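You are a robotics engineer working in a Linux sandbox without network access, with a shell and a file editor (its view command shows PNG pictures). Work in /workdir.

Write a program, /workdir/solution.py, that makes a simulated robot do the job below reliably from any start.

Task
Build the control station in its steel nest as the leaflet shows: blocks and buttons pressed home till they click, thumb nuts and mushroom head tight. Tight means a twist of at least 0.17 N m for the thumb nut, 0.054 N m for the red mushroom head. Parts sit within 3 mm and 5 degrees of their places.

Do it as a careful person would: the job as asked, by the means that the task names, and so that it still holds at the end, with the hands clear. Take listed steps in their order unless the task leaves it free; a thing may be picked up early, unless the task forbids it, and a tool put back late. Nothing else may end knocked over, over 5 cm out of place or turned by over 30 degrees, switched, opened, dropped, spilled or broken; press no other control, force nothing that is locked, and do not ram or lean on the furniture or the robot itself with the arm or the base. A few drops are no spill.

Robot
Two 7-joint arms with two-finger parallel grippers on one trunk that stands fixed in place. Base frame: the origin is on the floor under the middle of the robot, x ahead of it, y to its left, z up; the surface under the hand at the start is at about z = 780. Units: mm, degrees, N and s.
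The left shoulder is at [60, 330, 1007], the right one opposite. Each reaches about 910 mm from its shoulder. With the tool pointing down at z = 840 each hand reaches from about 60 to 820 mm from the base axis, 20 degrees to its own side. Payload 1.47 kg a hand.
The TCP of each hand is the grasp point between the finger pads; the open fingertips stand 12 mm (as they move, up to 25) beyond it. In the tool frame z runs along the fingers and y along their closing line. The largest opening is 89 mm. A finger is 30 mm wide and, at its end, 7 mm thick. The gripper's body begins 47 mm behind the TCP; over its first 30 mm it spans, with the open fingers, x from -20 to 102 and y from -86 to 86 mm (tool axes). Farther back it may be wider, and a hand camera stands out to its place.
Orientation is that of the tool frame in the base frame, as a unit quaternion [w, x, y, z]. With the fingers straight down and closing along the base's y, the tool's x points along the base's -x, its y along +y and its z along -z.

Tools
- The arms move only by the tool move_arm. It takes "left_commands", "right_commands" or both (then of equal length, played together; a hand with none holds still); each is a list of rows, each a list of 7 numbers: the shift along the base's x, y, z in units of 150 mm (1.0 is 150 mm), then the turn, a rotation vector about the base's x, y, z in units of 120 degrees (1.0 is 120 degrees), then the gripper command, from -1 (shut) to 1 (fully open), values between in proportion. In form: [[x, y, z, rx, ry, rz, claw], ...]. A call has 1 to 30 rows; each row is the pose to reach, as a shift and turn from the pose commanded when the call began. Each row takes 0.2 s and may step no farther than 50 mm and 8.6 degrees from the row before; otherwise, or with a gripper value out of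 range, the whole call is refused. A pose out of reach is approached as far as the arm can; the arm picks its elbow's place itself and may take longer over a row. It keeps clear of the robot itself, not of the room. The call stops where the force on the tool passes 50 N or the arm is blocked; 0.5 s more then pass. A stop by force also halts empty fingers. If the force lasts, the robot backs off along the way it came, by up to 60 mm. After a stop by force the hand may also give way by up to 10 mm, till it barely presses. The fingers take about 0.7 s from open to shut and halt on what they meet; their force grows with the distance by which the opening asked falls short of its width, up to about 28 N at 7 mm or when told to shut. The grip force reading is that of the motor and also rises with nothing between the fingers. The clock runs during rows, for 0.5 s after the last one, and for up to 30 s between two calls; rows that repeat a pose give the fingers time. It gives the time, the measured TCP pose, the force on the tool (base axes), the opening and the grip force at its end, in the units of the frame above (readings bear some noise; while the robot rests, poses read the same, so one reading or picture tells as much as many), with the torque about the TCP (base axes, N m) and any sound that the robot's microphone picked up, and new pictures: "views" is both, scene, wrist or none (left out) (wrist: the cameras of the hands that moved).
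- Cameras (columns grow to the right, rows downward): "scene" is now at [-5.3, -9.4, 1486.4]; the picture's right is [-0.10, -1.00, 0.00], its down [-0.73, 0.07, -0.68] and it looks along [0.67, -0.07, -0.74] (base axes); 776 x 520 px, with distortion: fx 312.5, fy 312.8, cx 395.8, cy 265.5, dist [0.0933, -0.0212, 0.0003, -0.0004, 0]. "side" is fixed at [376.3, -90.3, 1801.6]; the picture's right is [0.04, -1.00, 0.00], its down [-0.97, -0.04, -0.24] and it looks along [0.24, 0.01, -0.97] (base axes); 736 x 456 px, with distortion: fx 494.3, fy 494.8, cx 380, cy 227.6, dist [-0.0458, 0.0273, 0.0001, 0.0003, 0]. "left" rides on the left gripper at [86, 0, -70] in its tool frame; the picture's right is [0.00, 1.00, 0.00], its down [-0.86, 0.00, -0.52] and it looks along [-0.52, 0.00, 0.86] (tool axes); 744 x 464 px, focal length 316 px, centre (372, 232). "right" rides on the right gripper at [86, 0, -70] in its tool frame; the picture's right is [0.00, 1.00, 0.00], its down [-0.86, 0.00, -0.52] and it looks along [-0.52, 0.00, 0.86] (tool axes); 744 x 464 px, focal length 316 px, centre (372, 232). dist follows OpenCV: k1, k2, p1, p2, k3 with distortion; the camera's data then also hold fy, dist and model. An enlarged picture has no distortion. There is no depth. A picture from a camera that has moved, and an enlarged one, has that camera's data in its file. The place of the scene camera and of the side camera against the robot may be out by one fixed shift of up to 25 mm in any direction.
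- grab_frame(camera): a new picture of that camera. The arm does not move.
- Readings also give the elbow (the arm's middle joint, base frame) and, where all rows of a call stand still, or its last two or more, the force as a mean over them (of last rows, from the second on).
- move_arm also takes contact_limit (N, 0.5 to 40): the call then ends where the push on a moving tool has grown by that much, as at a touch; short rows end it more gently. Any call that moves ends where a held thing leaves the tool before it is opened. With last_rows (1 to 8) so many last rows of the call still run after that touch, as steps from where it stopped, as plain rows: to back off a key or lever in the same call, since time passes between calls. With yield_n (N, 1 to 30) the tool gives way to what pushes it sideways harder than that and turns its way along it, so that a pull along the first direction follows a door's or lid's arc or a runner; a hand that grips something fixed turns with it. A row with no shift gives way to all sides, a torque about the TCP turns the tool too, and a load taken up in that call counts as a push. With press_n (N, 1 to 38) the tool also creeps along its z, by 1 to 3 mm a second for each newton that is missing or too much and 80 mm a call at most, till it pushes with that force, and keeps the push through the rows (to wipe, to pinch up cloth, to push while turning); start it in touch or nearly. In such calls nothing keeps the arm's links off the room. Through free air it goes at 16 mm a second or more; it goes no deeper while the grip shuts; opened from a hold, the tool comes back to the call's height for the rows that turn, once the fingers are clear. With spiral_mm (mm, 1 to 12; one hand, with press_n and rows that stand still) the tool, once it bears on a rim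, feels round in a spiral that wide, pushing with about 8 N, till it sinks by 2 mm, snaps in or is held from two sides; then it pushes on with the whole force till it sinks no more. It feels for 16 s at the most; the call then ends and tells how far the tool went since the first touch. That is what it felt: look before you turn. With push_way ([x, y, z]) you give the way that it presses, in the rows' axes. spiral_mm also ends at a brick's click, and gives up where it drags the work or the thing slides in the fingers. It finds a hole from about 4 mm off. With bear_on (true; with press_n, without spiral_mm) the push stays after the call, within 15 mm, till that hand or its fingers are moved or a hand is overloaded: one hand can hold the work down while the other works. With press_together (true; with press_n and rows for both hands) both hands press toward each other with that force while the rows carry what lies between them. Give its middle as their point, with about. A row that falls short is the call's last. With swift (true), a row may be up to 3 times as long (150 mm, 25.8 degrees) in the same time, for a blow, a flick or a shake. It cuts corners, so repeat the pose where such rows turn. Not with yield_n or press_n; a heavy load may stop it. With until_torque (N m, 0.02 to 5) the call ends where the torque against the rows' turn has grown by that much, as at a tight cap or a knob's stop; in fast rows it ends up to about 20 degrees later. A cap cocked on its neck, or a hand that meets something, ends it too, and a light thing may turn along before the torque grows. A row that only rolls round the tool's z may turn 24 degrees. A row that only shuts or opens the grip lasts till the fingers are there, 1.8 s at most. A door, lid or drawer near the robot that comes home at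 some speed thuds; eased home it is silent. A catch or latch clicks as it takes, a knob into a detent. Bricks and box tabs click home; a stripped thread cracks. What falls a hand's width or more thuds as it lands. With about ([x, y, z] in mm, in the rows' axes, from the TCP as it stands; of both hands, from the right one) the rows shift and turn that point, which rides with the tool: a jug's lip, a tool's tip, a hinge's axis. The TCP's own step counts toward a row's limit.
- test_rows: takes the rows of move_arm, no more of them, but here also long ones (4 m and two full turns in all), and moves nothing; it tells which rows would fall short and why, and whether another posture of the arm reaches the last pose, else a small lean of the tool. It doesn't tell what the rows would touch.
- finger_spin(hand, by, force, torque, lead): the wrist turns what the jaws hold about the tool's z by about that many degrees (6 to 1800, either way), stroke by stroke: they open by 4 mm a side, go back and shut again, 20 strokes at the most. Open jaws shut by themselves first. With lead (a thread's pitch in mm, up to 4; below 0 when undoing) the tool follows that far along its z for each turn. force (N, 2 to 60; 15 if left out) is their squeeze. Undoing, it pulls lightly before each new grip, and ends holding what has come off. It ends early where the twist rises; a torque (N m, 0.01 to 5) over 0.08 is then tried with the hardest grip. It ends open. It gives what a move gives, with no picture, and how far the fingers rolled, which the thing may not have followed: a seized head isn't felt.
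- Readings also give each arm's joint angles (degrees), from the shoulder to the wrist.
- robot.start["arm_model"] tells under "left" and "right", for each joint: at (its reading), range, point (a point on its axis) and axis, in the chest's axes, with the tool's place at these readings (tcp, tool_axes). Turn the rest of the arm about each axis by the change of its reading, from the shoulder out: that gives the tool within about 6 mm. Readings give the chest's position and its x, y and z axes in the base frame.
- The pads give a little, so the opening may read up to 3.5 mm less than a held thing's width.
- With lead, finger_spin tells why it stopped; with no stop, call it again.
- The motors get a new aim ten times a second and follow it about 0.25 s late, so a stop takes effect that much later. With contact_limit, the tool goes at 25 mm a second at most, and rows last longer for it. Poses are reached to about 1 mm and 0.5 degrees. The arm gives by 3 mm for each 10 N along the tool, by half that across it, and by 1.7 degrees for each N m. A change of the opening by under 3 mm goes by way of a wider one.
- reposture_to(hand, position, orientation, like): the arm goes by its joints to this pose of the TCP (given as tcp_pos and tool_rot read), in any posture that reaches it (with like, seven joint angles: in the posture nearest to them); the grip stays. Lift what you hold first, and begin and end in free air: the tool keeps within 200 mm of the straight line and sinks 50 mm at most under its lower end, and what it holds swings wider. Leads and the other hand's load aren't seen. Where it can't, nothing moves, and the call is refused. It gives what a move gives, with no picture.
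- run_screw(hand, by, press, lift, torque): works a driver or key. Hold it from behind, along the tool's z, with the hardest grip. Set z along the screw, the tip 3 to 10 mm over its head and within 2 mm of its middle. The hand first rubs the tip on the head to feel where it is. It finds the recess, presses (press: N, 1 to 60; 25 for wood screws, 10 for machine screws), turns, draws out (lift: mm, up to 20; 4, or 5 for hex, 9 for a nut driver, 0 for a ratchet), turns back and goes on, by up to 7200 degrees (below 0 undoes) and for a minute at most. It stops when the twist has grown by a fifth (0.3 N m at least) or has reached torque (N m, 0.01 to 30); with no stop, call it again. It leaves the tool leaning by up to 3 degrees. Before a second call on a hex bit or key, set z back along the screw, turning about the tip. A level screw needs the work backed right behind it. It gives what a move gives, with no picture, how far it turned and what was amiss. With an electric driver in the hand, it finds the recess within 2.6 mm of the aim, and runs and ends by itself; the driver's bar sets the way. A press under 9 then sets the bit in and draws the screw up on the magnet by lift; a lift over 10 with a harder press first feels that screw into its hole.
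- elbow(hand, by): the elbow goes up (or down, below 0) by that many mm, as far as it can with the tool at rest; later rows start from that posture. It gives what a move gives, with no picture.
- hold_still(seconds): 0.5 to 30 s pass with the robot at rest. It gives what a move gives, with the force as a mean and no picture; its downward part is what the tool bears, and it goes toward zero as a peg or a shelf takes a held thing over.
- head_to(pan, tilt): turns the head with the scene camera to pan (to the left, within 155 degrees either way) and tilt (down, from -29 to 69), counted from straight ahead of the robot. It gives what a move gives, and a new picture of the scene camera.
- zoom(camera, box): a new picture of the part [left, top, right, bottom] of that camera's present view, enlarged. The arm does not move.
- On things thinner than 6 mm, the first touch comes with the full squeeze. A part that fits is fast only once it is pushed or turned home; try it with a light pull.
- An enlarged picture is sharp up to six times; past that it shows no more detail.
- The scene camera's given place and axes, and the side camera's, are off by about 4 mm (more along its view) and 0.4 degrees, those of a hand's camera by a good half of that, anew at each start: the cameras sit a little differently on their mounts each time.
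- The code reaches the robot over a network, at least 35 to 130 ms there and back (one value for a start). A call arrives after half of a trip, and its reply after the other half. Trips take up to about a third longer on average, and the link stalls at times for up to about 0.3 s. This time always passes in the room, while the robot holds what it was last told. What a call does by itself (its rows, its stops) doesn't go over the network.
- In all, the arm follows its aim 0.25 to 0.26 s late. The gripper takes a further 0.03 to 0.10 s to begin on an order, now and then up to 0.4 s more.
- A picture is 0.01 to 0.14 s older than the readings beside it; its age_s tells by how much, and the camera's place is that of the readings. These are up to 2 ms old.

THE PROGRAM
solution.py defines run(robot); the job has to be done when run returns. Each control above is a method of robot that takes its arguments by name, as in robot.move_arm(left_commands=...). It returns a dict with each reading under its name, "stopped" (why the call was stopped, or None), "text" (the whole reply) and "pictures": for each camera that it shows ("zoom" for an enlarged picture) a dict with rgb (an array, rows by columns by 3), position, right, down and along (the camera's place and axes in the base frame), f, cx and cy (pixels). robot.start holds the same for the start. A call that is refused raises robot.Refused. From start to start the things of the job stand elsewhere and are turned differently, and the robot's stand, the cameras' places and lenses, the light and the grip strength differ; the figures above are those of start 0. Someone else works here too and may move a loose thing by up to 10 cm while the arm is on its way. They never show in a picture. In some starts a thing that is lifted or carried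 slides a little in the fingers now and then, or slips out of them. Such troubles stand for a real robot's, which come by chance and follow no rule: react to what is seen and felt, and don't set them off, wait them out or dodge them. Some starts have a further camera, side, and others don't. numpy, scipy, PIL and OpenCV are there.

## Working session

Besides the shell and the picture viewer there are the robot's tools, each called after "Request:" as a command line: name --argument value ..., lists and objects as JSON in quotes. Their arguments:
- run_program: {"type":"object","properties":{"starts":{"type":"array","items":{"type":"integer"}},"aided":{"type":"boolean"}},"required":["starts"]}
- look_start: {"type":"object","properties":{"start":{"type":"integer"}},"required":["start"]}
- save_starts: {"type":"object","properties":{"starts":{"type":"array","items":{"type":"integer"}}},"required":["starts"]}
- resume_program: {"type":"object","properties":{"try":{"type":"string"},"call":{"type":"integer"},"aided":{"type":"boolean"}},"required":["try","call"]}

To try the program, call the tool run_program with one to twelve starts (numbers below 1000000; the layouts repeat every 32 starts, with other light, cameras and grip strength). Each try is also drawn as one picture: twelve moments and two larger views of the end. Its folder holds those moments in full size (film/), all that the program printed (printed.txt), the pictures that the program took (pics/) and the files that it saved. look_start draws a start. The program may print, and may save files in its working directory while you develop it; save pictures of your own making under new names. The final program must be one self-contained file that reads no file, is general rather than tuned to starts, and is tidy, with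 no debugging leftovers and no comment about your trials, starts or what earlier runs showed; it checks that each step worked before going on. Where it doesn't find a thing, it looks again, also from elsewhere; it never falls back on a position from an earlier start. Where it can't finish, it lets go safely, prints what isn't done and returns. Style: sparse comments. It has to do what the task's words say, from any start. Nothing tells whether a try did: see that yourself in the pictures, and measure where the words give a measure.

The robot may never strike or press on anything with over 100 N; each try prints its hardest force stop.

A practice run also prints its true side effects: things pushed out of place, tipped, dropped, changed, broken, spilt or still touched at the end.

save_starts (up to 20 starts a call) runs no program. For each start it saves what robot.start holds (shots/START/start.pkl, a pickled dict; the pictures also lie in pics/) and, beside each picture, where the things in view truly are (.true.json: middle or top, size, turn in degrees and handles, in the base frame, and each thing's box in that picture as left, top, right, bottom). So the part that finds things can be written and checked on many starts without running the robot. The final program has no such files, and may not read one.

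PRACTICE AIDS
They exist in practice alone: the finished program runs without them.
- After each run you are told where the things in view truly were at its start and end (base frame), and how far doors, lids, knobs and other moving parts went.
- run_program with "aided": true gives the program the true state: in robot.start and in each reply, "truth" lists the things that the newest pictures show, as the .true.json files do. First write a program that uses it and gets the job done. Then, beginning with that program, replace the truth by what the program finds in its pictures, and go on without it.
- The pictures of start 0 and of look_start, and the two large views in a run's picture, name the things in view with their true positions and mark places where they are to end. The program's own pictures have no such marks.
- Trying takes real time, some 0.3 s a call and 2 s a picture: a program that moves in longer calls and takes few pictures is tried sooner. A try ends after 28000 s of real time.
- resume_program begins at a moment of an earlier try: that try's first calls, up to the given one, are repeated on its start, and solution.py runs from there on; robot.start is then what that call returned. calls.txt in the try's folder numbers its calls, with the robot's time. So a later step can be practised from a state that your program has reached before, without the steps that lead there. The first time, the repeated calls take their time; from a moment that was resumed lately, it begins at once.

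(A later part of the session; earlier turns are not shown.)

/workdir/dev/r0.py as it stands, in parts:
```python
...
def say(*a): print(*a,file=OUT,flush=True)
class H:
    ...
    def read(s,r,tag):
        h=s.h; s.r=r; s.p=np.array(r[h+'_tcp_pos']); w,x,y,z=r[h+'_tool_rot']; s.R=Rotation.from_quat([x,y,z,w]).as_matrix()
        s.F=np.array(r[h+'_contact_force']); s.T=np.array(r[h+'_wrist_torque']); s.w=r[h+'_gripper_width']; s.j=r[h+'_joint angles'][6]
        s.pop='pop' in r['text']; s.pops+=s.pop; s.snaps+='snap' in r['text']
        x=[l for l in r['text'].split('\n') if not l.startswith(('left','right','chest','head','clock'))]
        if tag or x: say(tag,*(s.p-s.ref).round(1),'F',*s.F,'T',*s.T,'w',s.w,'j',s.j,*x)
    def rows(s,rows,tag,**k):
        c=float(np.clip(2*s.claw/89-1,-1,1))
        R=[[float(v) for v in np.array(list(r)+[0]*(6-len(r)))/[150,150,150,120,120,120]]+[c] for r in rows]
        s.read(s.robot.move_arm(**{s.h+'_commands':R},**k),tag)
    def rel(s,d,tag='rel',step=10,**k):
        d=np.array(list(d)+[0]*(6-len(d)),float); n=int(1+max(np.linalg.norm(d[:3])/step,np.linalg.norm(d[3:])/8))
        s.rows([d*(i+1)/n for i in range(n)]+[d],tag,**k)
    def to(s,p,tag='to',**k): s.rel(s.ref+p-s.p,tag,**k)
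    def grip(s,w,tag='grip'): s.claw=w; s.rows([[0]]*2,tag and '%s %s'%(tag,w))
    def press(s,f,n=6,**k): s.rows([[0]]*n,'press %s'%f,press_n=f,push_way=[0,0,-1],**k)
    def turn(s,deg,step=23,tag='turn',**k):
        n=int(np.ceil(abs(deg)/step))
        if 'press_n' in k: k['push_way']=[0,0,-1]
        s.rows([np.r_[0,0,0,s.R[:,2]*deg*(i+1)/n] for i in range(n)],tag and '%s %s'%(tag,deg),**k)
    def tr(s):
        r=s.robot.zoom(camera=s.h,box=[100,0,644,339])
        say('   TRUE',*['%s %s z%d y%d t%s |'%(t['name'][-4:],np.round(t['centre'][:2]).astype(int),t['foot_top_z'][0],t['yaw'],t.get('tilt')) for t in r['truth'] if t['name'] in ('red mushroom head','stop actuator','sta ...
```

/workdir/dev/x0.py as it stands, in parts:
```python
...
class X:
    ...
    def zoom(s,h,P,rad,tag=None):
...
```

```bash
cd /workdir; cut -c1-130 runs/030_start4/log.txt | sed 's/over \[[^|]*| //'
```

```text
start 0.5 0.3 12.2 F 0.4 -0.3 -0.2 T -0.04 0.04 0.06 w 39.6 j 3.4
grip 39.0 0.3 0.2 13.8 F -0.1 -0.7 -0.4 T 0.02 0.02 0.04 w 38.8 j 3.4
   TRUE ator [450 -15] z832 y-50 t0 | head [445  20] z832 y179 t25 |
t -135 0.6 0.0 13.4 F 1.1 -0.3 0.0 T 0.0 -0.01 -0.03 w 38.8 j -129.8
   TRUE ator [450 -15] z832 y-50 t0 | head [445  20] z832 y179 t25 |
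press 1.5 0.6 0.0 10.1 F -0.4 -0.3 0.7 T 0.0 0.0 -0.02 w 38.8 j -129.3
   TRUE ator [450 -15] z832 y-50 t0 | head [445  20] z832 y179 t25 |
press 1.5 0.4 -0.2 6.0 F 0.4 -0.8 -0.1 T 0.04 -0.02 0.0 w 38.8 j -129.2
turn 270 0.7 0.0 -2.3 F -0.6 0.3 -1.1 T 0.02 0.02 0.0 w 38.8 j 137.0
   TRUE ator [450 -15] z832 y-50 t0 | head [445  21] z833 y177 t20 |
turn 280 0.8 0.2 6.9 F -0.5 -0.7 -0.5 T 0.03 0.0 0.01 w 39.1 j 145.2
   TRUE ator [450 -15] z832 y-50 t0 | head [444  22] z833 y-179 t19 |
turn 280 -0.1 -0.1 5.4 F 0.1 -0.1 0.2 T -0.01 -0.04 -0.01 w 38.6 j 144.6
   TRUE ator [450 -15] z832 y-50 t0 | head [444  22] z833 y-179 t19 |
turn 280 -0.4 -0.3 4.5 F -0.6 0.7 0.1 T 0.03 0.03 0.02 w 38.8 j 144.7
   TRUE ator [450 -15] z832 y-50 t0 | head [444  22] z833 y-179 t19 |
turn 280 -0.2 0.1 3.4 F -0.5 -0.8 -0.1 T 0.01 0.01 -0.01 w 38.7 j 145.7
   TRUE ator [450 -15] z832 y-50 t0 | head [444  22] z833 y-179 t19 |
turn 280 0.6 0.5 2.5 F -0.3 -0.8 0.8 T 0.01 0.02 0.04 w 38.6 j 145.2
   TRUE ator [450 -15] z832 y-50 t0 | head [444  22] z833 y-179 t19 |
turn 280 -0.1 0.7 2.1 F 0.0 0.3 0.5 T -0.01 0.02 0.02 w 38.9 j 145.6
   TRUE ator [450 -15] z832 y-50 t0 | head [444  22] z833 y-179 t19 |
turn 280 -0.3 0.4 0.1 F 0.7 -1.3 0.4 T 0.01 0.02 0.02 w 38.6 j 144.5
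   TRUE ator [450 -15] z832 y-50 t0 | head [444  22] z833 y-179 t19 |
turn 280 1.3 0.1 0.1 F 1.2 0.1 0.3 T -0.04 -0.04 -0.02 w 38.7 j 145.7
   TRUE ator [450 -15] z832 y-50 t0 | head [444  22] z833 y-179 t19 |
turn 280 0.3 0.5 1.1 F -0.5 -0.7 0.1 T -0.07 -0.01 0.0 w 38.7 j 145.4
   TRUE ator [450 -15] z832 y-50 t0 | head [444  22] z833 y-179 t19 |
turn 280 -0.2 0.8 1.2 F 0.5 1.4 0.3 T 0.02 0.0 0.0 w 38.7 j 145.5
   TRUE ator [450 -15] z832 y-50 t0 | head [444  22] z833 y-179 t19 |
grip 37 -0.6 0.2 0.0 F -0.2 -0.2 0.6 T -0.01 0.01 0.04 w 36.9 j -129.9
turn 30 -0.2 0.9 -0.5 F -0.3 0.0 0.4 T 0.0 0.03 0.01 w 36.9 j -100.5
step 2 lim 0.08
   TRUE ator [450 -15] z832 y-50 t0 | head [444  22] z833 y-179 t19 |
   TRUE ator [450 -15] z832 y-50 t0 | head [444  22] z833 y-179 t19 |
grip 37 0.4 -0.5 -0.5 F -0.7 -0.1 0.7 T -0.01 0.02 0.03 w 36.6 j -134.1
turn 30 0.5 -0.5 -0.4 F 0.8 -0.2 -0.5 T -0.03 -0.03 0.02 w 36.6 j -104.9
step 2 lim 0.11
   TRUE ator [450 -15] z832 y-50 t0 | head [444  22] z833 y-179 t19 |
   TRUE ator [450 -15] z832 y-50 t0 | head [444  22] z833 y-179 t19 |
grip 37 1.2 0.0 1.1 F 1.2 0.8 0.4 T 0.01 0.01 0.0 w 36.8 j -134.1
turn 90 0.7 -0.5 0.6 F -0.7 0.3 -0.3 T 0.01 -0.02 -0.02 w 36.8 j -46.2
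step 6 lim 0.11
   TRUE ator [450 -15] z832 y-50 t0 | head [444  22] z833 y-179 t19 |
   TRUE ator [450 -15] z832 y-50 t0 | head [444  22] z833 y-179 t19 |
grip 37 0.4 -0.9 -0.3 F 0.1 0.1 0.0 T 0.05 0.01 0.02 w 36.6 j -133.6
turn 90 0.2 -0.3 -0.1 F -0.4 -0.1 0.5 T -0.02 0.01 0.02 w 36.6 j -45.3
step 6 lim 0.15
   TRUE ator [450 -15] z832 y-50 t0 | head [444  27] z834 y-179 t0 |
   TRUE ator [450 -15] z832 y-50 t0 | head [444  27] z834 y-179 t0 |
grip 35 0.5 -0.4 -1.0 F 0.9 0.2 0.3 T -0.04 -0.03 0.0 w 34.9 j -132.8
turn 90 0.5 -0.2 0.2 F 0.7 0.7 0.7 T -0.03 0.03 -0.02 w 34.9 j -44.7
step 6 lim 0.2
   TRUE ator [450 -15] z832 y-50 t0 | head [444  27] z834 y-179 t0 |
   TRUE ator [450 -15] z832 y-50 t0 | head [444  27] z834 y-179 t0 |
grip 35 -0.1 0.3 0.4 F -0.1 0.1 -0.9 T -0.01 0.01 0.02 w 34.8 j -132.9
turn 90 -1.0 0.1 0.0 F 0.2 0.0 -0.9 T -0.04 -0.05 0.03 w 34.8 j -45.3
step 15 lim 0.25
   TRUE ator [450 -15] z832 y-50 t0 | head [444  27] z834 y-179 t0 |
   TRUE ator [450 -15] z832 y-50 t0 | head [444  27] z834 y-179 t0 |
grip 0 -0.4 0.0 0.2 F -2.4 -0.7 0.1 T 0.01 0.09 0.03 w 7.7 j -133.3
turn 90 -0.1 -0.1 0.1 F -0.2 -0.4 -0.6 T -0.01 -0.04 -0.02 w 7.7 j -45.0
step 23 lim 0.4
   TRUE ator [450 -16] z832 y-53 t0 | head [444  25] z834 y-179 t0 |
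   TRUE ator [450 -16] z832 y-53 t0 | head [444  25] z834 y-179 t0 |
grip 0 -0.9 0.6 0.4 F -0.2 -0.1 -0.4 T 0.0 0.03 0.0 w 7.4 j -132.9
turn 90 -0.4 0.8 0.3 F -1.2 -0.5 -0.5 T 0.02 0.01 0.01 w 7.4 j -45.6
step 23 lim 1
   TRUE ator [449 -15] z832 y-55 t0 | head [443  27] z834 y-179 t0 |
   TRUE ator [449 -15] z832 y-55 t0 | head [443  27] z834 y-179 t0 |
```

```bash
cd /workdir; cat > /tmp/x.py <<'E'
def head(h):
    r=h.robot.zoom(camera=h.h,box=[100,0,644,339])
    t={t['name'][-4:]:t for t in r['truth']}
    h.tr(); return t['head']['foot_top_z'][0]
def run(robot):
    h=H(robot); h.rel([-0.9,0.3,0],'')
    while h.p[2]-h.ref[2]>9.1: h.rows([[0,0,-0.3]]*4,'')
    h.grip(43.5); h.grip(50,''); h.turn(-40,tag='')
    for sq,f,off in ((39.1,1.5,(0,0)),(39.1,1.5,(1,0)),(39.1,1.5,(0,1)),(38.7,2,(0,0)),(38.7,2,(-1.5,0)),(38.7,2,(0,-1.5)),(38.2,3,(0,0)),(38.2,3,(1.5,1.5)),(37.5,3,(0,0))):
        say('---',sq,f,off)
        h.to([0,0.2,7.5],''); h.to([0,0.2,7.5],''); h.grip(sq,'grip')
        h.rows([np.r_[0,0,0.1*i,h.R[:,2]*-15*i] for i in range(1,7)],'undo')
        h.rel([0,0,6],'up',step=1); z=head(h)
        if h.pops or z<872: break
        h.turn(90,tag='')
        for _ in range(2): h.to([off[0],0.2+off[1],11.5],'')
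        h.read(h.r,'over')
        h.press(f,8); h.press(f,4); z=head(h)
        if h.pops: break
        if z>868:
            for _ in range(2): h.to([0,0.2,12],'')
            h.press(f,8); z=head(h)
        if h.pops or not 866<z<869: break
        h.turn(45,press_n=f)
        h.grip(50,''); head(h); h.turn(-45,tag='')
        if h.pops: break
E
cat dev/r0.py /tmp/x.py > solution.py
```

```text
(no output)
```

Request:
resume_program --try "018_start4" --call 358 --aided true

```text
start 4: the program ran to its end; ended at 721 s after 170 calls; force stops 0; side effects: none; picture: runs/031_start4/film.png
truly, at the start (base frame, mm): steel nest middle [443.0, 27.0, 789.0], turned -81.0 degrees; station box middle [489.0, 307.0, 817.0], turned -88.0 degrees; cable gland middle [643.0, 439.0, 794.0], turned -1.0 degrees; cable gland middle [543.0, 14.0, 790.0], turned -156.0 degrees; station cover middle [579.0, 311.0, 795.0], turned -88.0 degrees; green contact block middle [735.0, -170.0, 797.0], turned -146.0 degrees; blue lamp block middle [642.0, -332.0, 801.0], turned -44.0 degrees; red contact block middle [729.0, -75.0, 797.0], turned -179.0 degrees; thumb nut middle [665.0, -61.0, 788.0], turned 12.0 degrees; thumb nut middle [658.0, -3.0, 788.0], turned -58.0 degrees; green run button middle [661.0, -196.0, 797.0], turned -144.0 degrees; blue pilot lens middle [716.0, -10.0, 795.0], turned -101.0 degrees; stop actuator middle [540.0, -178.0, 803.0], turned -94.0 degrees; red mushroom head middle [605.0, -200.0, 795.0], turned 99.0 degrees; button tray middle [558.0, -255.0, 787.0], turned -90.0 degrees; orange wooden block middle [474.0, -482.0, 802.0], turned -13.0 degrees
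truly, at the end (base frame, mm): steel nest middle [443.0, 27.0, 789.0], turned -81.0 degrees; station box middle [443.0, 28.0, 823.0], turned -81.0 degrees; cable gland middle [643.0, 439.0, 794.0], turned -1.0 degrees; cable gland middle [543.0, 14.0, 790.0], turned -156.0 degrees; station cover middle [442.0, 27.0, 831.0], turned -81.0 degrees; green contact block middle [735.0, -170.0, 797.0], turned -146.0 degrees; blue lamp block middle [642.0, -332.0, 801.0], turned -44.0 degrees; red contact block middle [729.0, -75.0, 797.0], turned -179.0 degrees; thumb nut middle [431.0, 107.0, 850.0], turned 16.0 degrees; thumb nut middle [455.0, -51.0, 850.0], turned -70.0 degrees; green run button middle [661.0, -196.0, 797.0], turned -144.0 degrees; blue pilot lens middle [716.0, -10.0, 795.0], turned -101.0 degrees; stop actuator middle [448.0, -15.0, 852.0], turned -67.0 degrees; red mushroom head middle [448.0, -15.0, 880.0], turned 37.0 degrees; button tray middle [558.0, -255.0, 787.0], turned -90.0 degrees; target sheet middle [774.0, 66.0, 780.0]
```

```bash
cd /workdir; cut -c1-130 runs/031_start4/log.txt | sed 's/over \[[^|]*| //'
```

```text
start 0.5 0.3 12.2 F 0.4 -0.3 -0.2 T -0.04 0.04 0.06 w 39.6 j 3.4
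grip 43.5 0.1 0.2 8.4 F 0.4 -0.2 0.5 T -0.03 -0.02 -0.03 w 43.8 j 3.5
--- 39.1 1.5 (0, 0)
grip 39.1 -0.1 0.3 7.7 F -0.3 -0.9 -0.2 T 0.0 0.01 0.03 w 39.6 j -35.8
undo 0.1 0.1 8.6 F 0.5 0.8 -0.3 T 0.02 -0.01 -0.03 w 39.6 j -124.1
up 0.6 0.4 14.0 F -0.5 -0.1 -0.1 T -0.01 0.0 0.01 w 39.6 j -124.6
   TRUE ator [450 -15] z832 y-47 t0 | head [450 -15] z872 y126 t1 |
over -0.2 0.9 11.1 F -0.1 0.3 -2.1 T 0.0 0.02 -0.04 w 39.6 j -35.8
press 1.5 0.1 0.6 9.0 F 0.1 1.0 1.0 T -0.03 -0.01 0.02 w 39.6 j -35.7
press 1.5 0.1 0.7 8.6 F 0.0 -0.4 1.4 T 0.01 -0.01 0.01 w 39.6 j -35.7
   TRUE ator [450 -14] z832 y-47 t0 | head [450 -14] z868 y35 t0 |
turn 45 -0.3 0.7 8.0 F 0.4 0.0 0.7 T -0.02 0.03 0.0 w 39.6 j 8.9
   TRUE ator [450 -15] z832 y-47 t0 | head [450 -15] z868 y-10 t0 |
--- 39.1 1.5 (1, 0)
grip 39.1 0.5 -0.3 7.7 F -0.5 -1.6 -0.1 T 0.0 -0.01 -0.03 w 40.1 j -35.9
undo 0.8 0.2 8.1 F 1.0 0.2 0.2 T 0.08 0.05 -0.03 w 40.1 j -124.2
up 0.4 -0.3 14.0 F 0.1 0.2 1.2 T -0.03 -0.01 -0.01 w 40.1 j -124.3
   TRUE ator [450 -15] z832 y-47 t0 | head [450 -15] z874 y80 t0 |
over 1.3 0.3 11.7 F 0.0 0.8 0.8 T 0.0 -0.01 -0.01 w 40.1 j -35.8
press 1.5 1.4 0.7 9.3 F 0.0 0.9 0.8 T 0.02 0.01 0.03 w 40.1 j -35.7
press 1.5 0.9 0.5 8.1 F -2.1 0.8 0.9 T 0.02 0.03 0.05 w 40.1 j -35.8
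   TRUE ator [450 -14] z832 y-47 t1 | head [451 -14] z868 y-14 t1 |
turn 45 1.0 0.1 7.2 F -0.3 0.7 0.4 T 0.01 0.05 -0.03 w 40.1 j 8.9
   TRUE ator [450 -14] z832 y-47 t0 | head [450 -14] z868 y-59 t0 |
--- 39.1 1.5 (0, 1)
grip 39.1 -0.3 -0.2 7.3 F -0.7 0.0 0.9 T -0.02 0.03 0.0 w 39.8 j -35.3
undo -0.1 -0.6 7.8 F 0.8 0.3 0.4 T 0.0 0.03 0.0 w 39.8 j -123.5
up -0.2 -0.4 13.4 F -1.0 0.3 1.9 T -0.01 -0.02 0.02 w 39.8 j -123.5
   TRUE ator [449 -16] z832 y-48 t0 | head [449 -16] z873 y31 t2 |
over 0.2 0.6 11.5 F -0.3 -0.7 -0.5 T -0.01 -0.02 -0.01 w 39.8 j -35.1
press 1.5 0.9 0.9 8.4 F -0.2 0.5 0.8 T 0.0 0.0 0.03 w 39.3 j -35.0
press 1.5 0.5 0.6 6.9 F -0.5 -1.1 -1.1 T -0.01 0.01 -0.01 w 39.4 j -34.9
   TRUE ator [450 -14] z832 y-47 t1 | head [450 -14] z868 y-62 t1 |
turn 45 -0.3 1.5 5.8 F -0.5 0.1 1.0 T 0.07 0.04 0.01 w 39.4 j 10.2
   TRUE ator [449 -15] z832 y-47 t0 | head [449 -15] z868 y-103 t0 |
--- 38.7 2 (0, 0)
grip 38.7 -1.1 -0.4 7.5 F -0.8 -0.2 1.0 T 0.04 0.01 0.04 w 39.9 j -34.9
undo 0.0 0.0 8.1 F -0.2 1.1 0.1 T 0.01 -0.02 -0.03 w 39.7 j -123.2
up -0.2 -0.5 13.8 F 0.1 0.9 -0.5 T 0.0 0.01 0.01 w 39.7 j -123.3
   TRUE ator [449 -15] z832 y-48 t0 | head [448 -16] z873 y-14 t1 |
over 0.5 -0.1 10.4 F 0.6 -0.3 -1.2 T 0.05 -0.03 0.01 w 39.7 j -35.1
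press 2 -0.7 0.0 7.6 F -0.5 -1.2 0.1 T 0.0 0.04 0.0 w 39.7 j -34.9
press 2 -1.1 0.2 7.1 F -0.3 -0.3 2.0 T 0.02 0.03 0.01 w 39.7 j -34.9
   TRUE ator [449 -15] z832 y-48 t0 | head [449 -15] z868 y-104 t0 |
turn 45 -0.7 0.9 6.1 F -0.8 0.0 -0.1 T 0.02 0.01 -0.01 w 39.7 j 9.7
   TRUE ator [449 -15] z832 y-48 t0 | head [449 -15] z868 y-149 t0 |
--- 38.7 2 (-1.5, 0)
grip 38.7 -0.3 -0.7 7.3 F -0.4 0.7 0.6 T 0.01 0.01 0.02 w 39.6 j -34.9
undo 0.2 -0.1 8.3 F 0.6 0.1 0.1 T -0.03 0.0 0.01 w 39.6 j -123.1
up 0.1 0.0 14.4 F 0.3 0.3 -0.3 T 0.03 0.02 0.02 w 39.6 j -123.3
   TRUE ator [449 -16] z832 y-48 t0 | head [449 -15] z874 y-59 t2 |
over -1.3 -0.2 11.6 F 0.2 0.3 -0.4 T 0.0 0.0 -0.01 w 39.6 j -35.1
press 2 -1.3 0.3 6.8 F 0.4 0.0 1.1 T -0.05 -0.02 -0.01 w 39.6 j -34.9
press 2 -1.4 0.3 6.6 F 0.2 0.6 3.8 T 0.02 0.0 0.02 w 39.6 j -34.8
   TRUE ator [449 -15] z832 y-48 t0 | head [449 -15] z868 y-142 t0 |
turn 45 -1.5 0.2 6.1 F 0.3 -0.6 1.2 T 0.04 0.0 0.01 w 39.6 j 10.0
   TRUE ator [448 -15] z832 y-48 t0 | head [448 -15] z868 y173 t0 |
--- 38.7 2 (0, -1.5)
grip 38.7 -0.8 -0.1 7.1 F -0.5 -0.1 -0.5 T 0.01 -0.02 0.0 w 39.6 j -34.9
undo -0.2 0.7 8.2 F -0.7 0.0 0.4 T -0.01 0.0 -0.02 w 39.6 j -122.9
up -0.3 0.7 14.2 F -0.1 1.0 -0.2 T -0.03 0.0 0.01 w 39.6 j -123.3
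   TRUE ator [449 -15] z832 y-47 t0 | head [449 -15] z874 y-96 t2 |
over -0.2 -1.1 11.6 F 0.1 -0.3 -0.2 T -0.03 0.03 -0.01 w 39.6 j -35.4
press 2 -0.1 -1.0 9.0 F 0.7 -0.8 1.9 T 0.03 0.02 0.0 w 39.6 j -35.3
press 2 -1.1 -0.8 8.1 F -1.0 -0.1 0.3 T 0.01 0.01 -0.02 w 39.6 j -35.4 stopped in row 2 (right hand): the held thing left the tool
   TRUE ator [449 -16] z832 y-48 t0 | head [449 -16] z868 y179 t0 |
turn 45 -1.1 -0.4 7.5 F -1.1 1.1 0.9 T 0.0 -0.03 0.0 w 39.6 j 8.8
   TRUE ator [449 -16] z832 y-48 t0 | head [449 -16] z868 y134 t0 |
--- 38.2 3 (0, 0)
grip 38.2 -0.1 0.3 7.7 F -2.2 -0.2 1.0 T 0.0 0.1 -0.05 w 40.1 j -35.4
undo -0.2 -0.1 8.5 F -1.5 -1.2 -0.8 T -0.02 0.0 -0.01 w 40.1 j -124.7
up 0.3 0.5 13.8 F -0.3 0.0 -0.1 T -0.02 -0.03 -0.01 w 40.1 j -124.6
   TRUE ator [449 -16] z832 y-47 t0 | head [451 -15] z873 y-136 t1 |
over 0.5 0.1 11.5 F 0.1 -0.4 1.0 T 0.01 -0.03 0.01 w 40.1 j -36.4
press 3 0.0 0.1 7.9 F -1.3 -0.9 3.5 T 0.01 0.0 0.01 w 40.1 j -36.2
press 3 0.1 0.2 7.8 F -2.4 0.0 2.3 T -0.01 0.03 -0.02 w 40.1 j -36.2
   TRUE ator [449 -16] z832 y-47 t1 | head [450 -16] z868 y134 t1 |
turn 45 -0.1 -0.1 7.5 F -0.9 0.1 1.9 T -0.04 0.01 -0.02 w 40.1 j 8.6
   TRUE ator [449 -16] z832 y-47 t0 | head [449 -16] z868 y89 t0 |
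--- 38.2 3 (1.5, 1.5)
grip 38.2 0.3 0.2 7.0 F -1.9 -0.3 0.2 T -0.03 0.07 0.0 w 39.4 j -36.2
undo -0.1 -0.1 7.3 F -0.6 0.4 -0.4 T -0.02 0.04 0.03 w 39.4 j -124.6
up 0.2 0.5 13.6 F -0.3 0.2 -0.1 T 0.01 0.04 0.0 w 39.4 j -124.8
   TRUE ator [449 -16] z832 y-47 t0 | head [450 -15] z875 y179 t0 |
over 1.4 1.1 12.0 F -0.5 -0.5 0.4 T 0.01 -0.02 -0.01 w 39.4 j -36.5
press 3 2.0 1.8 8.6 F -0.1 0.9 2.3 T -0.02 0.04 -0.01 w 39.4 j -36.4
press 3 2.0 1.7 8.6 F 0.1 -0.1 2.5 T 0.02 -0.01 -0.02 w 39.4 j -36.4
   TRUE ator [449 -16] z832 y-47 t0 | head [452 -14] z868 y89 t3 |
turn 45 1.4 1.6 6.8 F 0.6 -0.6 0.6 T 0.03 -0.03 -0.01 w 39.4 j 7.7 heard: pop
   TRUE ator [448 -15] z833 y-67 t0 | head [448 -15] z869 y37 t0 |
```

```bash
cd /workdir; cat > /tmp/x.py <<'E'
def head(h):
    r=h.robot.zoom(camera=h.h,box=[100,0,644,339])
    t={t['name'][-4:]:t for t in r['truth']}
    say('   head z',t['head']['foot_top_z'][0],'act z',t['ator']['foot_top_z'][0],'act yaw',t['ator']['yaw'],'rel',(t['head']['yaw']-t['ator']['yaw'])%360); return t['head']['foot_top_z'][0],t['ator']['foot_top_z'][0]
def run(robot):
    h=H(robot); h.rel([-0.9,0.3,0],'')
    while h.p[2]-h.ref[2]>9.1: h.rows([[0,0,-0.3]]*4,'')
    h.grip(43.5); h.grip(50,''); h.turn(-135,tag=''); z=7.5
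    for k in range(10):
        if h.pops: break
        h.to([0,0.2,z],''); h.to([0,0.2,z],''); h.grip(39.0,'')
        if k==0: h.press(1.5,6)
        h.turn(280,until_torque=0.06); tight=h.r['stopped']
        z=max(0,z-0.95)
        h.grip(50,''); head(h); h.turn(-135-h.j,tag='')
        if tight and z<1.5: break
    if not h.pops:
        for sq,step,lim in ((39,23,0.08),(37,2,0.08),(37,2,0.11),(37,6,0.11),(37,6,0.15),(35,6,0.2),(35,15,0.25),(0,23,0.4)):
            h.to([0,0.2,0],''); h.grip(sq,''); say('sq',sq,'step',step,'lim',lim)
            h.turn(min(step*15,90),step=step,until_torque=lim); head(h)
            h.grip(50,''); head(h); h.turn(-135-h.j,tag='')
            if h.pops: break
    say('--- unscrew'); z=0
    for k in range(12):
        h.turn(140-h.j,tag=''); h.to([0,0.2,z],''); h.grip(0,'')
        if k==2 and not h.pops: h.turn(-140,tag=''); h.turn(140); h.rel([0,0,3])
        h.press(10,6); h.turn(-280,press_n=10); h.press(1,8); a,b=head(h); z=a-860
        if a>=867 and k>6:
            h.rel([0,0,6],step=2); a,b=head(h)
            if b<835: break
            h.rel([0,0,-6],step=2)
        h.grip(50,'')
    h.rel([0,0,30]); h.rel([100,0,0]); h.press(3,20);h.press(3,20); h.grip(50); h.rel([0,0,90]); h.grip(0,''); h.to([0,0,20],''); h.to([0,0,10])
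    for f in (3,5,8,12): h.press(f,8)
    h.press(1,8); h.rel([0,0,20]); head(h)
E
cat dev/r0.py /tmp/x.py > solution.py
```

```text
(no output)
```

Request:
resume_program --try "018_start4" --call 358 --aided true

```text
start 4: the program ran to its end; ended at 918 s after 243 calls; force stops 0; side effects: none; picture: runs/032_start4/film.png
truly, at the start (base frame, mm): steel nest middle [443.0, 27.0, 789.0], turned -81.0 degrees; station box middle [489.0, 307.0, 817.0], turned -88.0 degrees; cable gland middle [643.0, 439.0, 794.0], turned -1.0 degrees; cable gland middle [543.0, 14.0, 790.0], turned -156.0 degrees; station cover middle [579.0, 311.0, 795.0], turned -88.0 degrees; green contact block middle [735.0, -170.0, 797.0], turned -146.0 degrees; blue lamp block middle [642.0, -332.0, 801.0], turned -44.0 degrees; red contact block middle [729.0, -75.0, 797.0], turned -179.0 degrees; thumb nut middle [665.0, -61.0, 788.0], turned 12.0 degrees; thumb nut middle [658.0, -3.0, 788.0], turned -58.0 degrees; green run button middle [661.0, -196.0, 797.0], turned -144.0 degrees; blue pilot lens middle [716.0, -10.0, 795.0], turned -101.0 degrees; stop actuator middle [540.0, -178.0, 803.0], turned -94.0 degrees; red mushroom head middle [605.0, -200.0, 795.0], turned 99.0 degrees; button tray middle [558.0, -255.0, 787.0], turned -90.0 degrees; orange wooden block middle [474.0, -482.0, 802.0], turned -13.0 degrees
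truly, at the end (base frame, mm): steel nest middle [443.0, 27.0, 789.0], turned -81.0 degrees; station box middle [443.0, 28.0, 823.0], turned -81.0 degrees; cable gland middle [643.0, 439.0, 794.0], turned -1.0 degrees; cable gland middle [543.0, 14.0, 790.0], turned -156.0 degrees; station cover middle [443.0, 27.0, 831.0], turned -81.0 degrees; green contact block middle [735.0, -170.0, 797.0], turned -146.0 degrees; blue lamp block middle [642.0, -332.0, 801.0], turned -44.0 degrees; red contact block middle [729.0, -75.0, 797.0], turned -179.0 degrees; thumb nut middle [431.0, 107.0, 850.0], turned 16.0 degrees; thumb nut middle [455.0, -51.0, 850.0], turned -71.0 degrees; green run button middle [661.0, -196.0, 797.0], turned -144.0 degrees; blue pilot lens middle [716.0, -10.0, 795.0], turned -101.0 degrees; stop actuator middle [449.0, -14.0, 851.0], turned -19.0 degrees; red mushroom head middle [449.0, -14.0, 871.0], turned 155.0 degrees; button tray middle [558.0, -255.0, 787.0], turned -90.0 degrees; target sheet middle [774.0, 66.0, 780.0]
```

```bash
cd /workdir; cut -c1-125 runs/032_start4/log.txt | sed 's/over \[[^|]*| //'
```

```text
start 0.5 0.3 12.2 F 0.4 -0.3 -0.2 T -0.04 0.04 0.06 w 39.6 j 3.4
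grip 43.5 0.1 0.2 8.4 F 0.4 -0.2 0.5 T -0.03 -0.02 -0.03 w 43.8 j 3.5
press 1.5 0.2 0.9 7.5 F -0.6 0.2 1.8 T -0.03 -0.03 -0.01 w 39.6 j -129.2
turn 280 -0.4 0.9 6.4 F -0.4 -1.2 -1.5 T -0.06 -0.03 0.0 w 39.6 j 146.5
   head z 867.0 act z 832.0 act yaw -50.0 rel 251.0
turn 280 -0.3 0.7 6.0 F 0.4 -1.1 0.5 T 0.02 0.0 0.01 w 39.6 j 145.0
   head z 866.0 act z 832.0 act yaw -50.0 rel 334.0
turn 280 0.1 0.3 5.0 F 0.4 0.7 -0.4 T 0.0 0.05 -0.01 w 40.1 j 145.6
   head z 865.0 act z 832.0 act yaw -50.0 rel 66.0
turn 280 -0.5 0.5 3.7 F -0.1 -0.3 -1.9 T -0.01 0.06 0.01 w 39.7 j 145.6
   head z 864.0 act z 832.0 act yaw -50.0 rel 146.0
turn 280 0.3 0.4 3.8 F -0.2 -0.5 -0.2 T -0.02 0.01 0.01 w 39.7 j 145.6
   head z 863.0 act z 832.0 act yaw -50.0 rel 227.0
turn 280 -0.6 0.1 2.0 F -0.5 -0.4 -1.4 T 0.05 0.04 0.03 w 39.5 j 145.5
   head z 862.0 act z 832.0 act yaw -50.0 rel 318.0
turn 280 -0.4 0.3 0.9 F -1.5 0.8 -2.2 T 0.02 0.03 -0.04 w 40.1 j 145.4
   head z 861.0 act z 832.0 act yaw -50.0 rel 40.0
turn 280 0.3 0.0 0.4 F 0.1 1.5 0.2 T -0.01 0.0 -0.03 w 39.8 j 96.9 stopped in row 13 (right hand): the torque grew by the amo
   head z 860.0 act z 832.0 act yaw -50.0 rel 178.0
sq 39 step 23 lim 0.08
turn 90 0.8 0.6 -0.3 F -1.3 -0.2 -0.5 T -0.03 0.01 0.03 w 39.8 j -42.7
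   head z 860.0 act z 832.0 act yaw -51.0 rel 170.0
   head z 860.0 act z 832.0 act yaw -51.0 rel 170.0
sq 37 step 2 lim 0.08
turn 30 -0.2 0.2 -0.2 F 0.4 0.8 0.1 T 0.0 -0.03 -0.03 w 39.6 j -132.5 stopped in row 2 (right hand): the torque grew by the a
   head z 860.0 act z 832.0 act yaw -52.0 rel 170.0
   head z 860.0 act z 832.0 act yaw -53.0 rel 171.0
sq 37 step 2 lim 0.11
turn 30 0.0 0.3 0.0 F 0.0 -1.3 -0.4 T -0.03 0.03 -0.06 w 39.4 j -133.0 stopped in row 3 (right hand): the torque grew by the 
   head z 860.0 act z 832.0 act yaw -54.0 rel 170.0
   head z 860.0 act z 832.0 act yaw -54.0 rel 170.0
sq 37 step 6 lim 0.11
turn 90 0.3 0.5 0.3 F 1.2 0.2 -0.6 T 0.04 -0.06 -0.01 w 39.3 j -131.9 stopped in row 2 (right hand): the torque grew by the a
   head z 860.0 act z 832.0 act yaw -56.0 rel 172.0
   head z 860.0 act z 832.0 act yaw -56.0 rel 172.0
sq 37 step 6 lim 0.15
turn 90 0.6 0.5 0.2 F 0.8 1.3 -0.4 T 0.05 0.0 -0.03 w 39.6 j -129.5 stopped in row 3 (right hand): the torque grew by the amo
   head z 860.0 act z 832.0 act yaw -58.0 rel 171.0
   head z 860.0 act z 832.0 act yaw -58.0 rel 171.0
sq 35 step 6 lim 0.2
turn 90 -0.1 0.0 0.3 F 1.2 1.1 -1.0 T 0.05 -0.04 -0.05 w 39.8 j -130.6 stopped in row 3 (right hand): the torque grew by the 
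   head z 860.0 act z 832.0 act yaw -61.0 rel 174.0
   head z 860.0 act z 832.0 act yaw -61.0 rel 174.0
sq 35 step 15 lim 0.25
turn 90 0.0 0.1 0.4 F 0.7 -1.0 -0.8 T 0.04 -0.03 -0.01 w 39.9 j -121.0 stopped in row 3 (right hand): the torque grew by the 
   head z 860.0 act z 832.0 act yaw -63.0 rel 179.0
   head z 860.0 act z 832.0 act yaw -63.0 rel 179.0
sq 0 step 23 lim 0.4
turn 90 -0.3 0.3 0.2 F -1.9 0.4 -0.8 T -0.01 0.1 -0.01 w 40.0 j -46.3 heard: pop
   head z 860.0 act z 832.0 act yaw -129.0 rel 170.0
   head z 862.0 act z 833.0 act yaw -128.0 rel 170.0
--- unscrew
press 10 0.6 0.6 -1.1 F -1.6 -2.1 9.4 T -0.04 0.01 0.02 w 39.4 j 134.8
turn -280 0.6 1.6 -2.6 F -3.6 -0.8 10.2 T 0.08 0.05 -0.04 w 39.2 j -139.6
press 1 0.0 0.4 -1.7 F 0.3 2.8 0.5 T 0.14 0.01 0.02 w 39.2 j -140.0
   head z 860.0 act z 832.0 act yaw 152.0 rel 172.0
press 10 0.5 1.3 -1.2 F -1.3 -1.8 9.5 T -0.05 0.0 0.03 w 39.9 j 134.7
turn -280 1.4 1.3 -2.3 F 0.1 -1.3 9.0 T 0.04 0.0 -0.05 w 39.8 j -139.9
press 1 -0.1 0.5 -1.9 F -0.1 -0.2 -0.5 T 0.02 -0.02 0.0 w 39.8 j -140.2
   head z 860.0 act z 832.0 act yaw 73.0 rel 171.0
press 10 0.6 0.6 -1.1 F -1.7 -0.6 9.1 T 0.0 0.02 -0.01 w 39.4 j 134.3
turn -280 1.3 0.6 -2.9 F -0.6 -0.8 9.1 T 0.06 -0.01 -0.04 w 39.4 j -140.0
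press 1 0.1 -0.1 -2.5 F 0.0 0.4 1.1 T -0.05 0.01 -0.01 w 39.4 j -140.5
   head z 860.0 act z 832.0 act yaw -11.0 rel 172.0
press 10 0.5 1.6 0.0 F -2.6 -1.5 9.2 T -0.03 0.05 -0.03 w 39.3 j 134.7
turn -280 1.7 1.3 -1.4 F -0.4 -1.6 9.7 T 0.0 0.03 -0.02 w 39.3 j -140.1
press 1 0.0 0.5 -0.9 F 0.6 0.6 1.4 T 0.06 -0.06 0.0 w 39.3 j -140.4
   head z 860.0 act z 832.0 act yaw -93.0 rel 172.0
press 10 2.1 0.5 0.3 F -1.7 -2.1 8.7 T -0.03 -0.06 -0.01 w 39.5 j 134.9
turn -280 1.8 0.4 -3.2 F -3.6 -2.6 10.1 T -0.1 0.11 -0.03 w 39.5 j -140.0
press 1 1.6 0.3 -2.9 F -0.4 0.7 0.0 T -0.01 0.0 0.0 w 39.5 j -140.3
   head z 859.0 act z 832.0 act yaw -171.0 rel 172.0
press 10 0.7 0.4 -1.5 F -1.6 -2.2 10.1 T -0.04 -0.01 0.0 w 39.6 j 134.7
turn -280 1.2 0.5 -3.9 F -1.3 -1.3 9.1 T 0.04 0.03 -0.08 w 39.6 j -140.3
press 1 0.1 -0.1 -3.5 F -0.1 -0.3 3.2 T 0.04 -0.01 -0.01 w 39.6 j -140.3
   head z 860.0 act z 832.0 act yaw 111.0 rel 173.0
press 10 0.3 0.9 -0.1 F -1.8 -1.3 9.1 T -0.03 0.15 0.04 w 40.0 j 134.7
turn -280 0.6 0.5 -2.6 F -0.9 -1.8 7.9 T -0.12 0.05 -0.04 w 40.0 j -139.9
press 1 -0.2 0.1 -2.6 F 1.1 -0.8 0.8 T -0.04 -0.02 -0.01 w 40.0 j -140.1
   head z 860.0 act z 832.0 act yaw 30.0 rel 173.0
press 10 0.2 0.4 0.2 F -2.7 -1.9 10.9 T -0.01 0.14 0.0 w 39.6 j 135.3
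turn -280 0.9 0.3 -3.1 F -2.9 -1.3 10.6 T 0.02 0.06 -0.03 w 39.6 j -139.8
press 1 -0.7 -0.4 -2.6 F 0.0 0.5 1.1 T 0.07 0.01 -0.07 w 39.6 j -140.0
   head z 860.0 act z 832.0 act yaw -56.0 rel 173.0
press 10 0.5 1.5 -0.3 F -1.9 -1.3 9.2 T -0.07 0.05 -0.01 w 39.4 j 135.2
turn -280 1.3 1.1 -3.9 F 0.8 -0.4 7.6 T 0.04 -0.02 0.0 w 39.4 j -139.6
press 1 -0.3 0.9 -3.8 F 0.5 0.1 0.9 T 0.0 0.03 0.05 w 39.4 j -139.8
   head z 860.0 act z 832.0 act yaw -136.0 rel 173.0
press 10 0.6 0.3 -0.6 F -0.6 -1.2 9.6 T -0.04 -0.01 -0.03 w 39.5 j 134.5
turn -280 0.4 0.4 -3.5 F -3.1 -2.0 9.8 T 0.0 0.02 -0.04 w 39.5 j -140.4
press 1 0.3 0.1 -3.3 F -0.6 -0.2 2.1 T 0.02 0.0 -0.01 w 39.5 j -141.3
   head z 860.0 act z 832.0 act yaw 147.0 rel 174.0
press 10 0.9 1.0 0.0 F -3.6 -2.8 9.5 T -0.1 0.14 -0.03 w 40.1 j 135.6
turn -280 1.2 1.0 -3.3 F -0.7 -1.6 9.0 T 0.03 0.08 -0.08 w 40.1 j -139.1
press 1 -0.1 1.0 -3.5 F 1.3 0.5 1.2 T 0.0 -0.04 0.02 w 40.1 j -139.2
   head z 860.0 act z 832.0 act yaw 68.0 rel 174.0
press 10 0.4 0.5 0.0 F -1.8 -2.5 8.8 T -0.07 0.11 -0.05 w 40.2 j 134.9
turn -280 1.3 0.6 -3.5 F -2.5 -2.7 10.4 T 0.01 0.03 -0.04 w 39.5 j -140.3
press 1 -0.4 -0.3 -3.5 F 0.9 0.0 0.3 T 0.03 -0.05 0.0 w 39.5 j -140.5
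   head z 860.0 act z 832.0 act yaw -19.0 rel 174.0
rel 0.1 0.1 26.6 F -0.5 -0.4 0.0 T -0.01 0.01 0.0 w 50.2 j -142.1
rel 100.0 -0.5 26.6 F -0.1 -0.3 -0.7 T 0.01 -0.03 0.01 w 50.2 j -143.3
press 3 100.3 -0.1 -1.9 F 0.6 -0.1 -0.9 T 0.02 -0.01 0.01 w 49.9 j -142.5
press 3 100.3 -0.3 -29.7 F -1.0 0.2 -1.0 T 0.0 -0.01 0.0 w 49.9 j -141.6
grip 50 100.2 -0.3 -29.8 F -0.5 -0.6 -0.7 T 0.02 -0.01 -0.02 w 49.9 j -141.6
rel 99.8 0.1 60.0 F -1.0 0.3 0.1 T 0.02 0.02 0.03 w 49.9 j -143.9
to 0.5 0.0 16.0 F -1.9 -2.0 10.5 T -0.12 0.15 0.04 w 0.0 j -141.4
press 3 -0.3 0.3 16.3 F 0.3 0.3 3.3 T -0.04 0.02 0.01 w 0.0 j -141.5
press 5 -0.6 0.5 16.3 F 0.2 -0.7 3.8 T -0.05 0.04 0.0 w 0.0 j -141.4
press 8 0.0 0.7 16.2 F -0.7 -1.1 7.7 T -0.08 0.07 0.0 w 0.0 j -141.3
press 12 0.5 0.6 16.0 F -0.6 -2.4 12.4 T -0.16 0.19 0.01 w 0.0 j -141.3
press 1 -0.4 0.2 16.3 F 0.7 0.5 0.6 T 0.0 0.01 -0.02 w 0.0 j -141.5
rel -1.2 0.2 36.6 F -0.5 -0.6 -0.2 T 0.0 0.01 -0.01 w 0.0 j -142.5
   head z 860.0 act z 832.0 act yaw -19.0 rel 174.0
```

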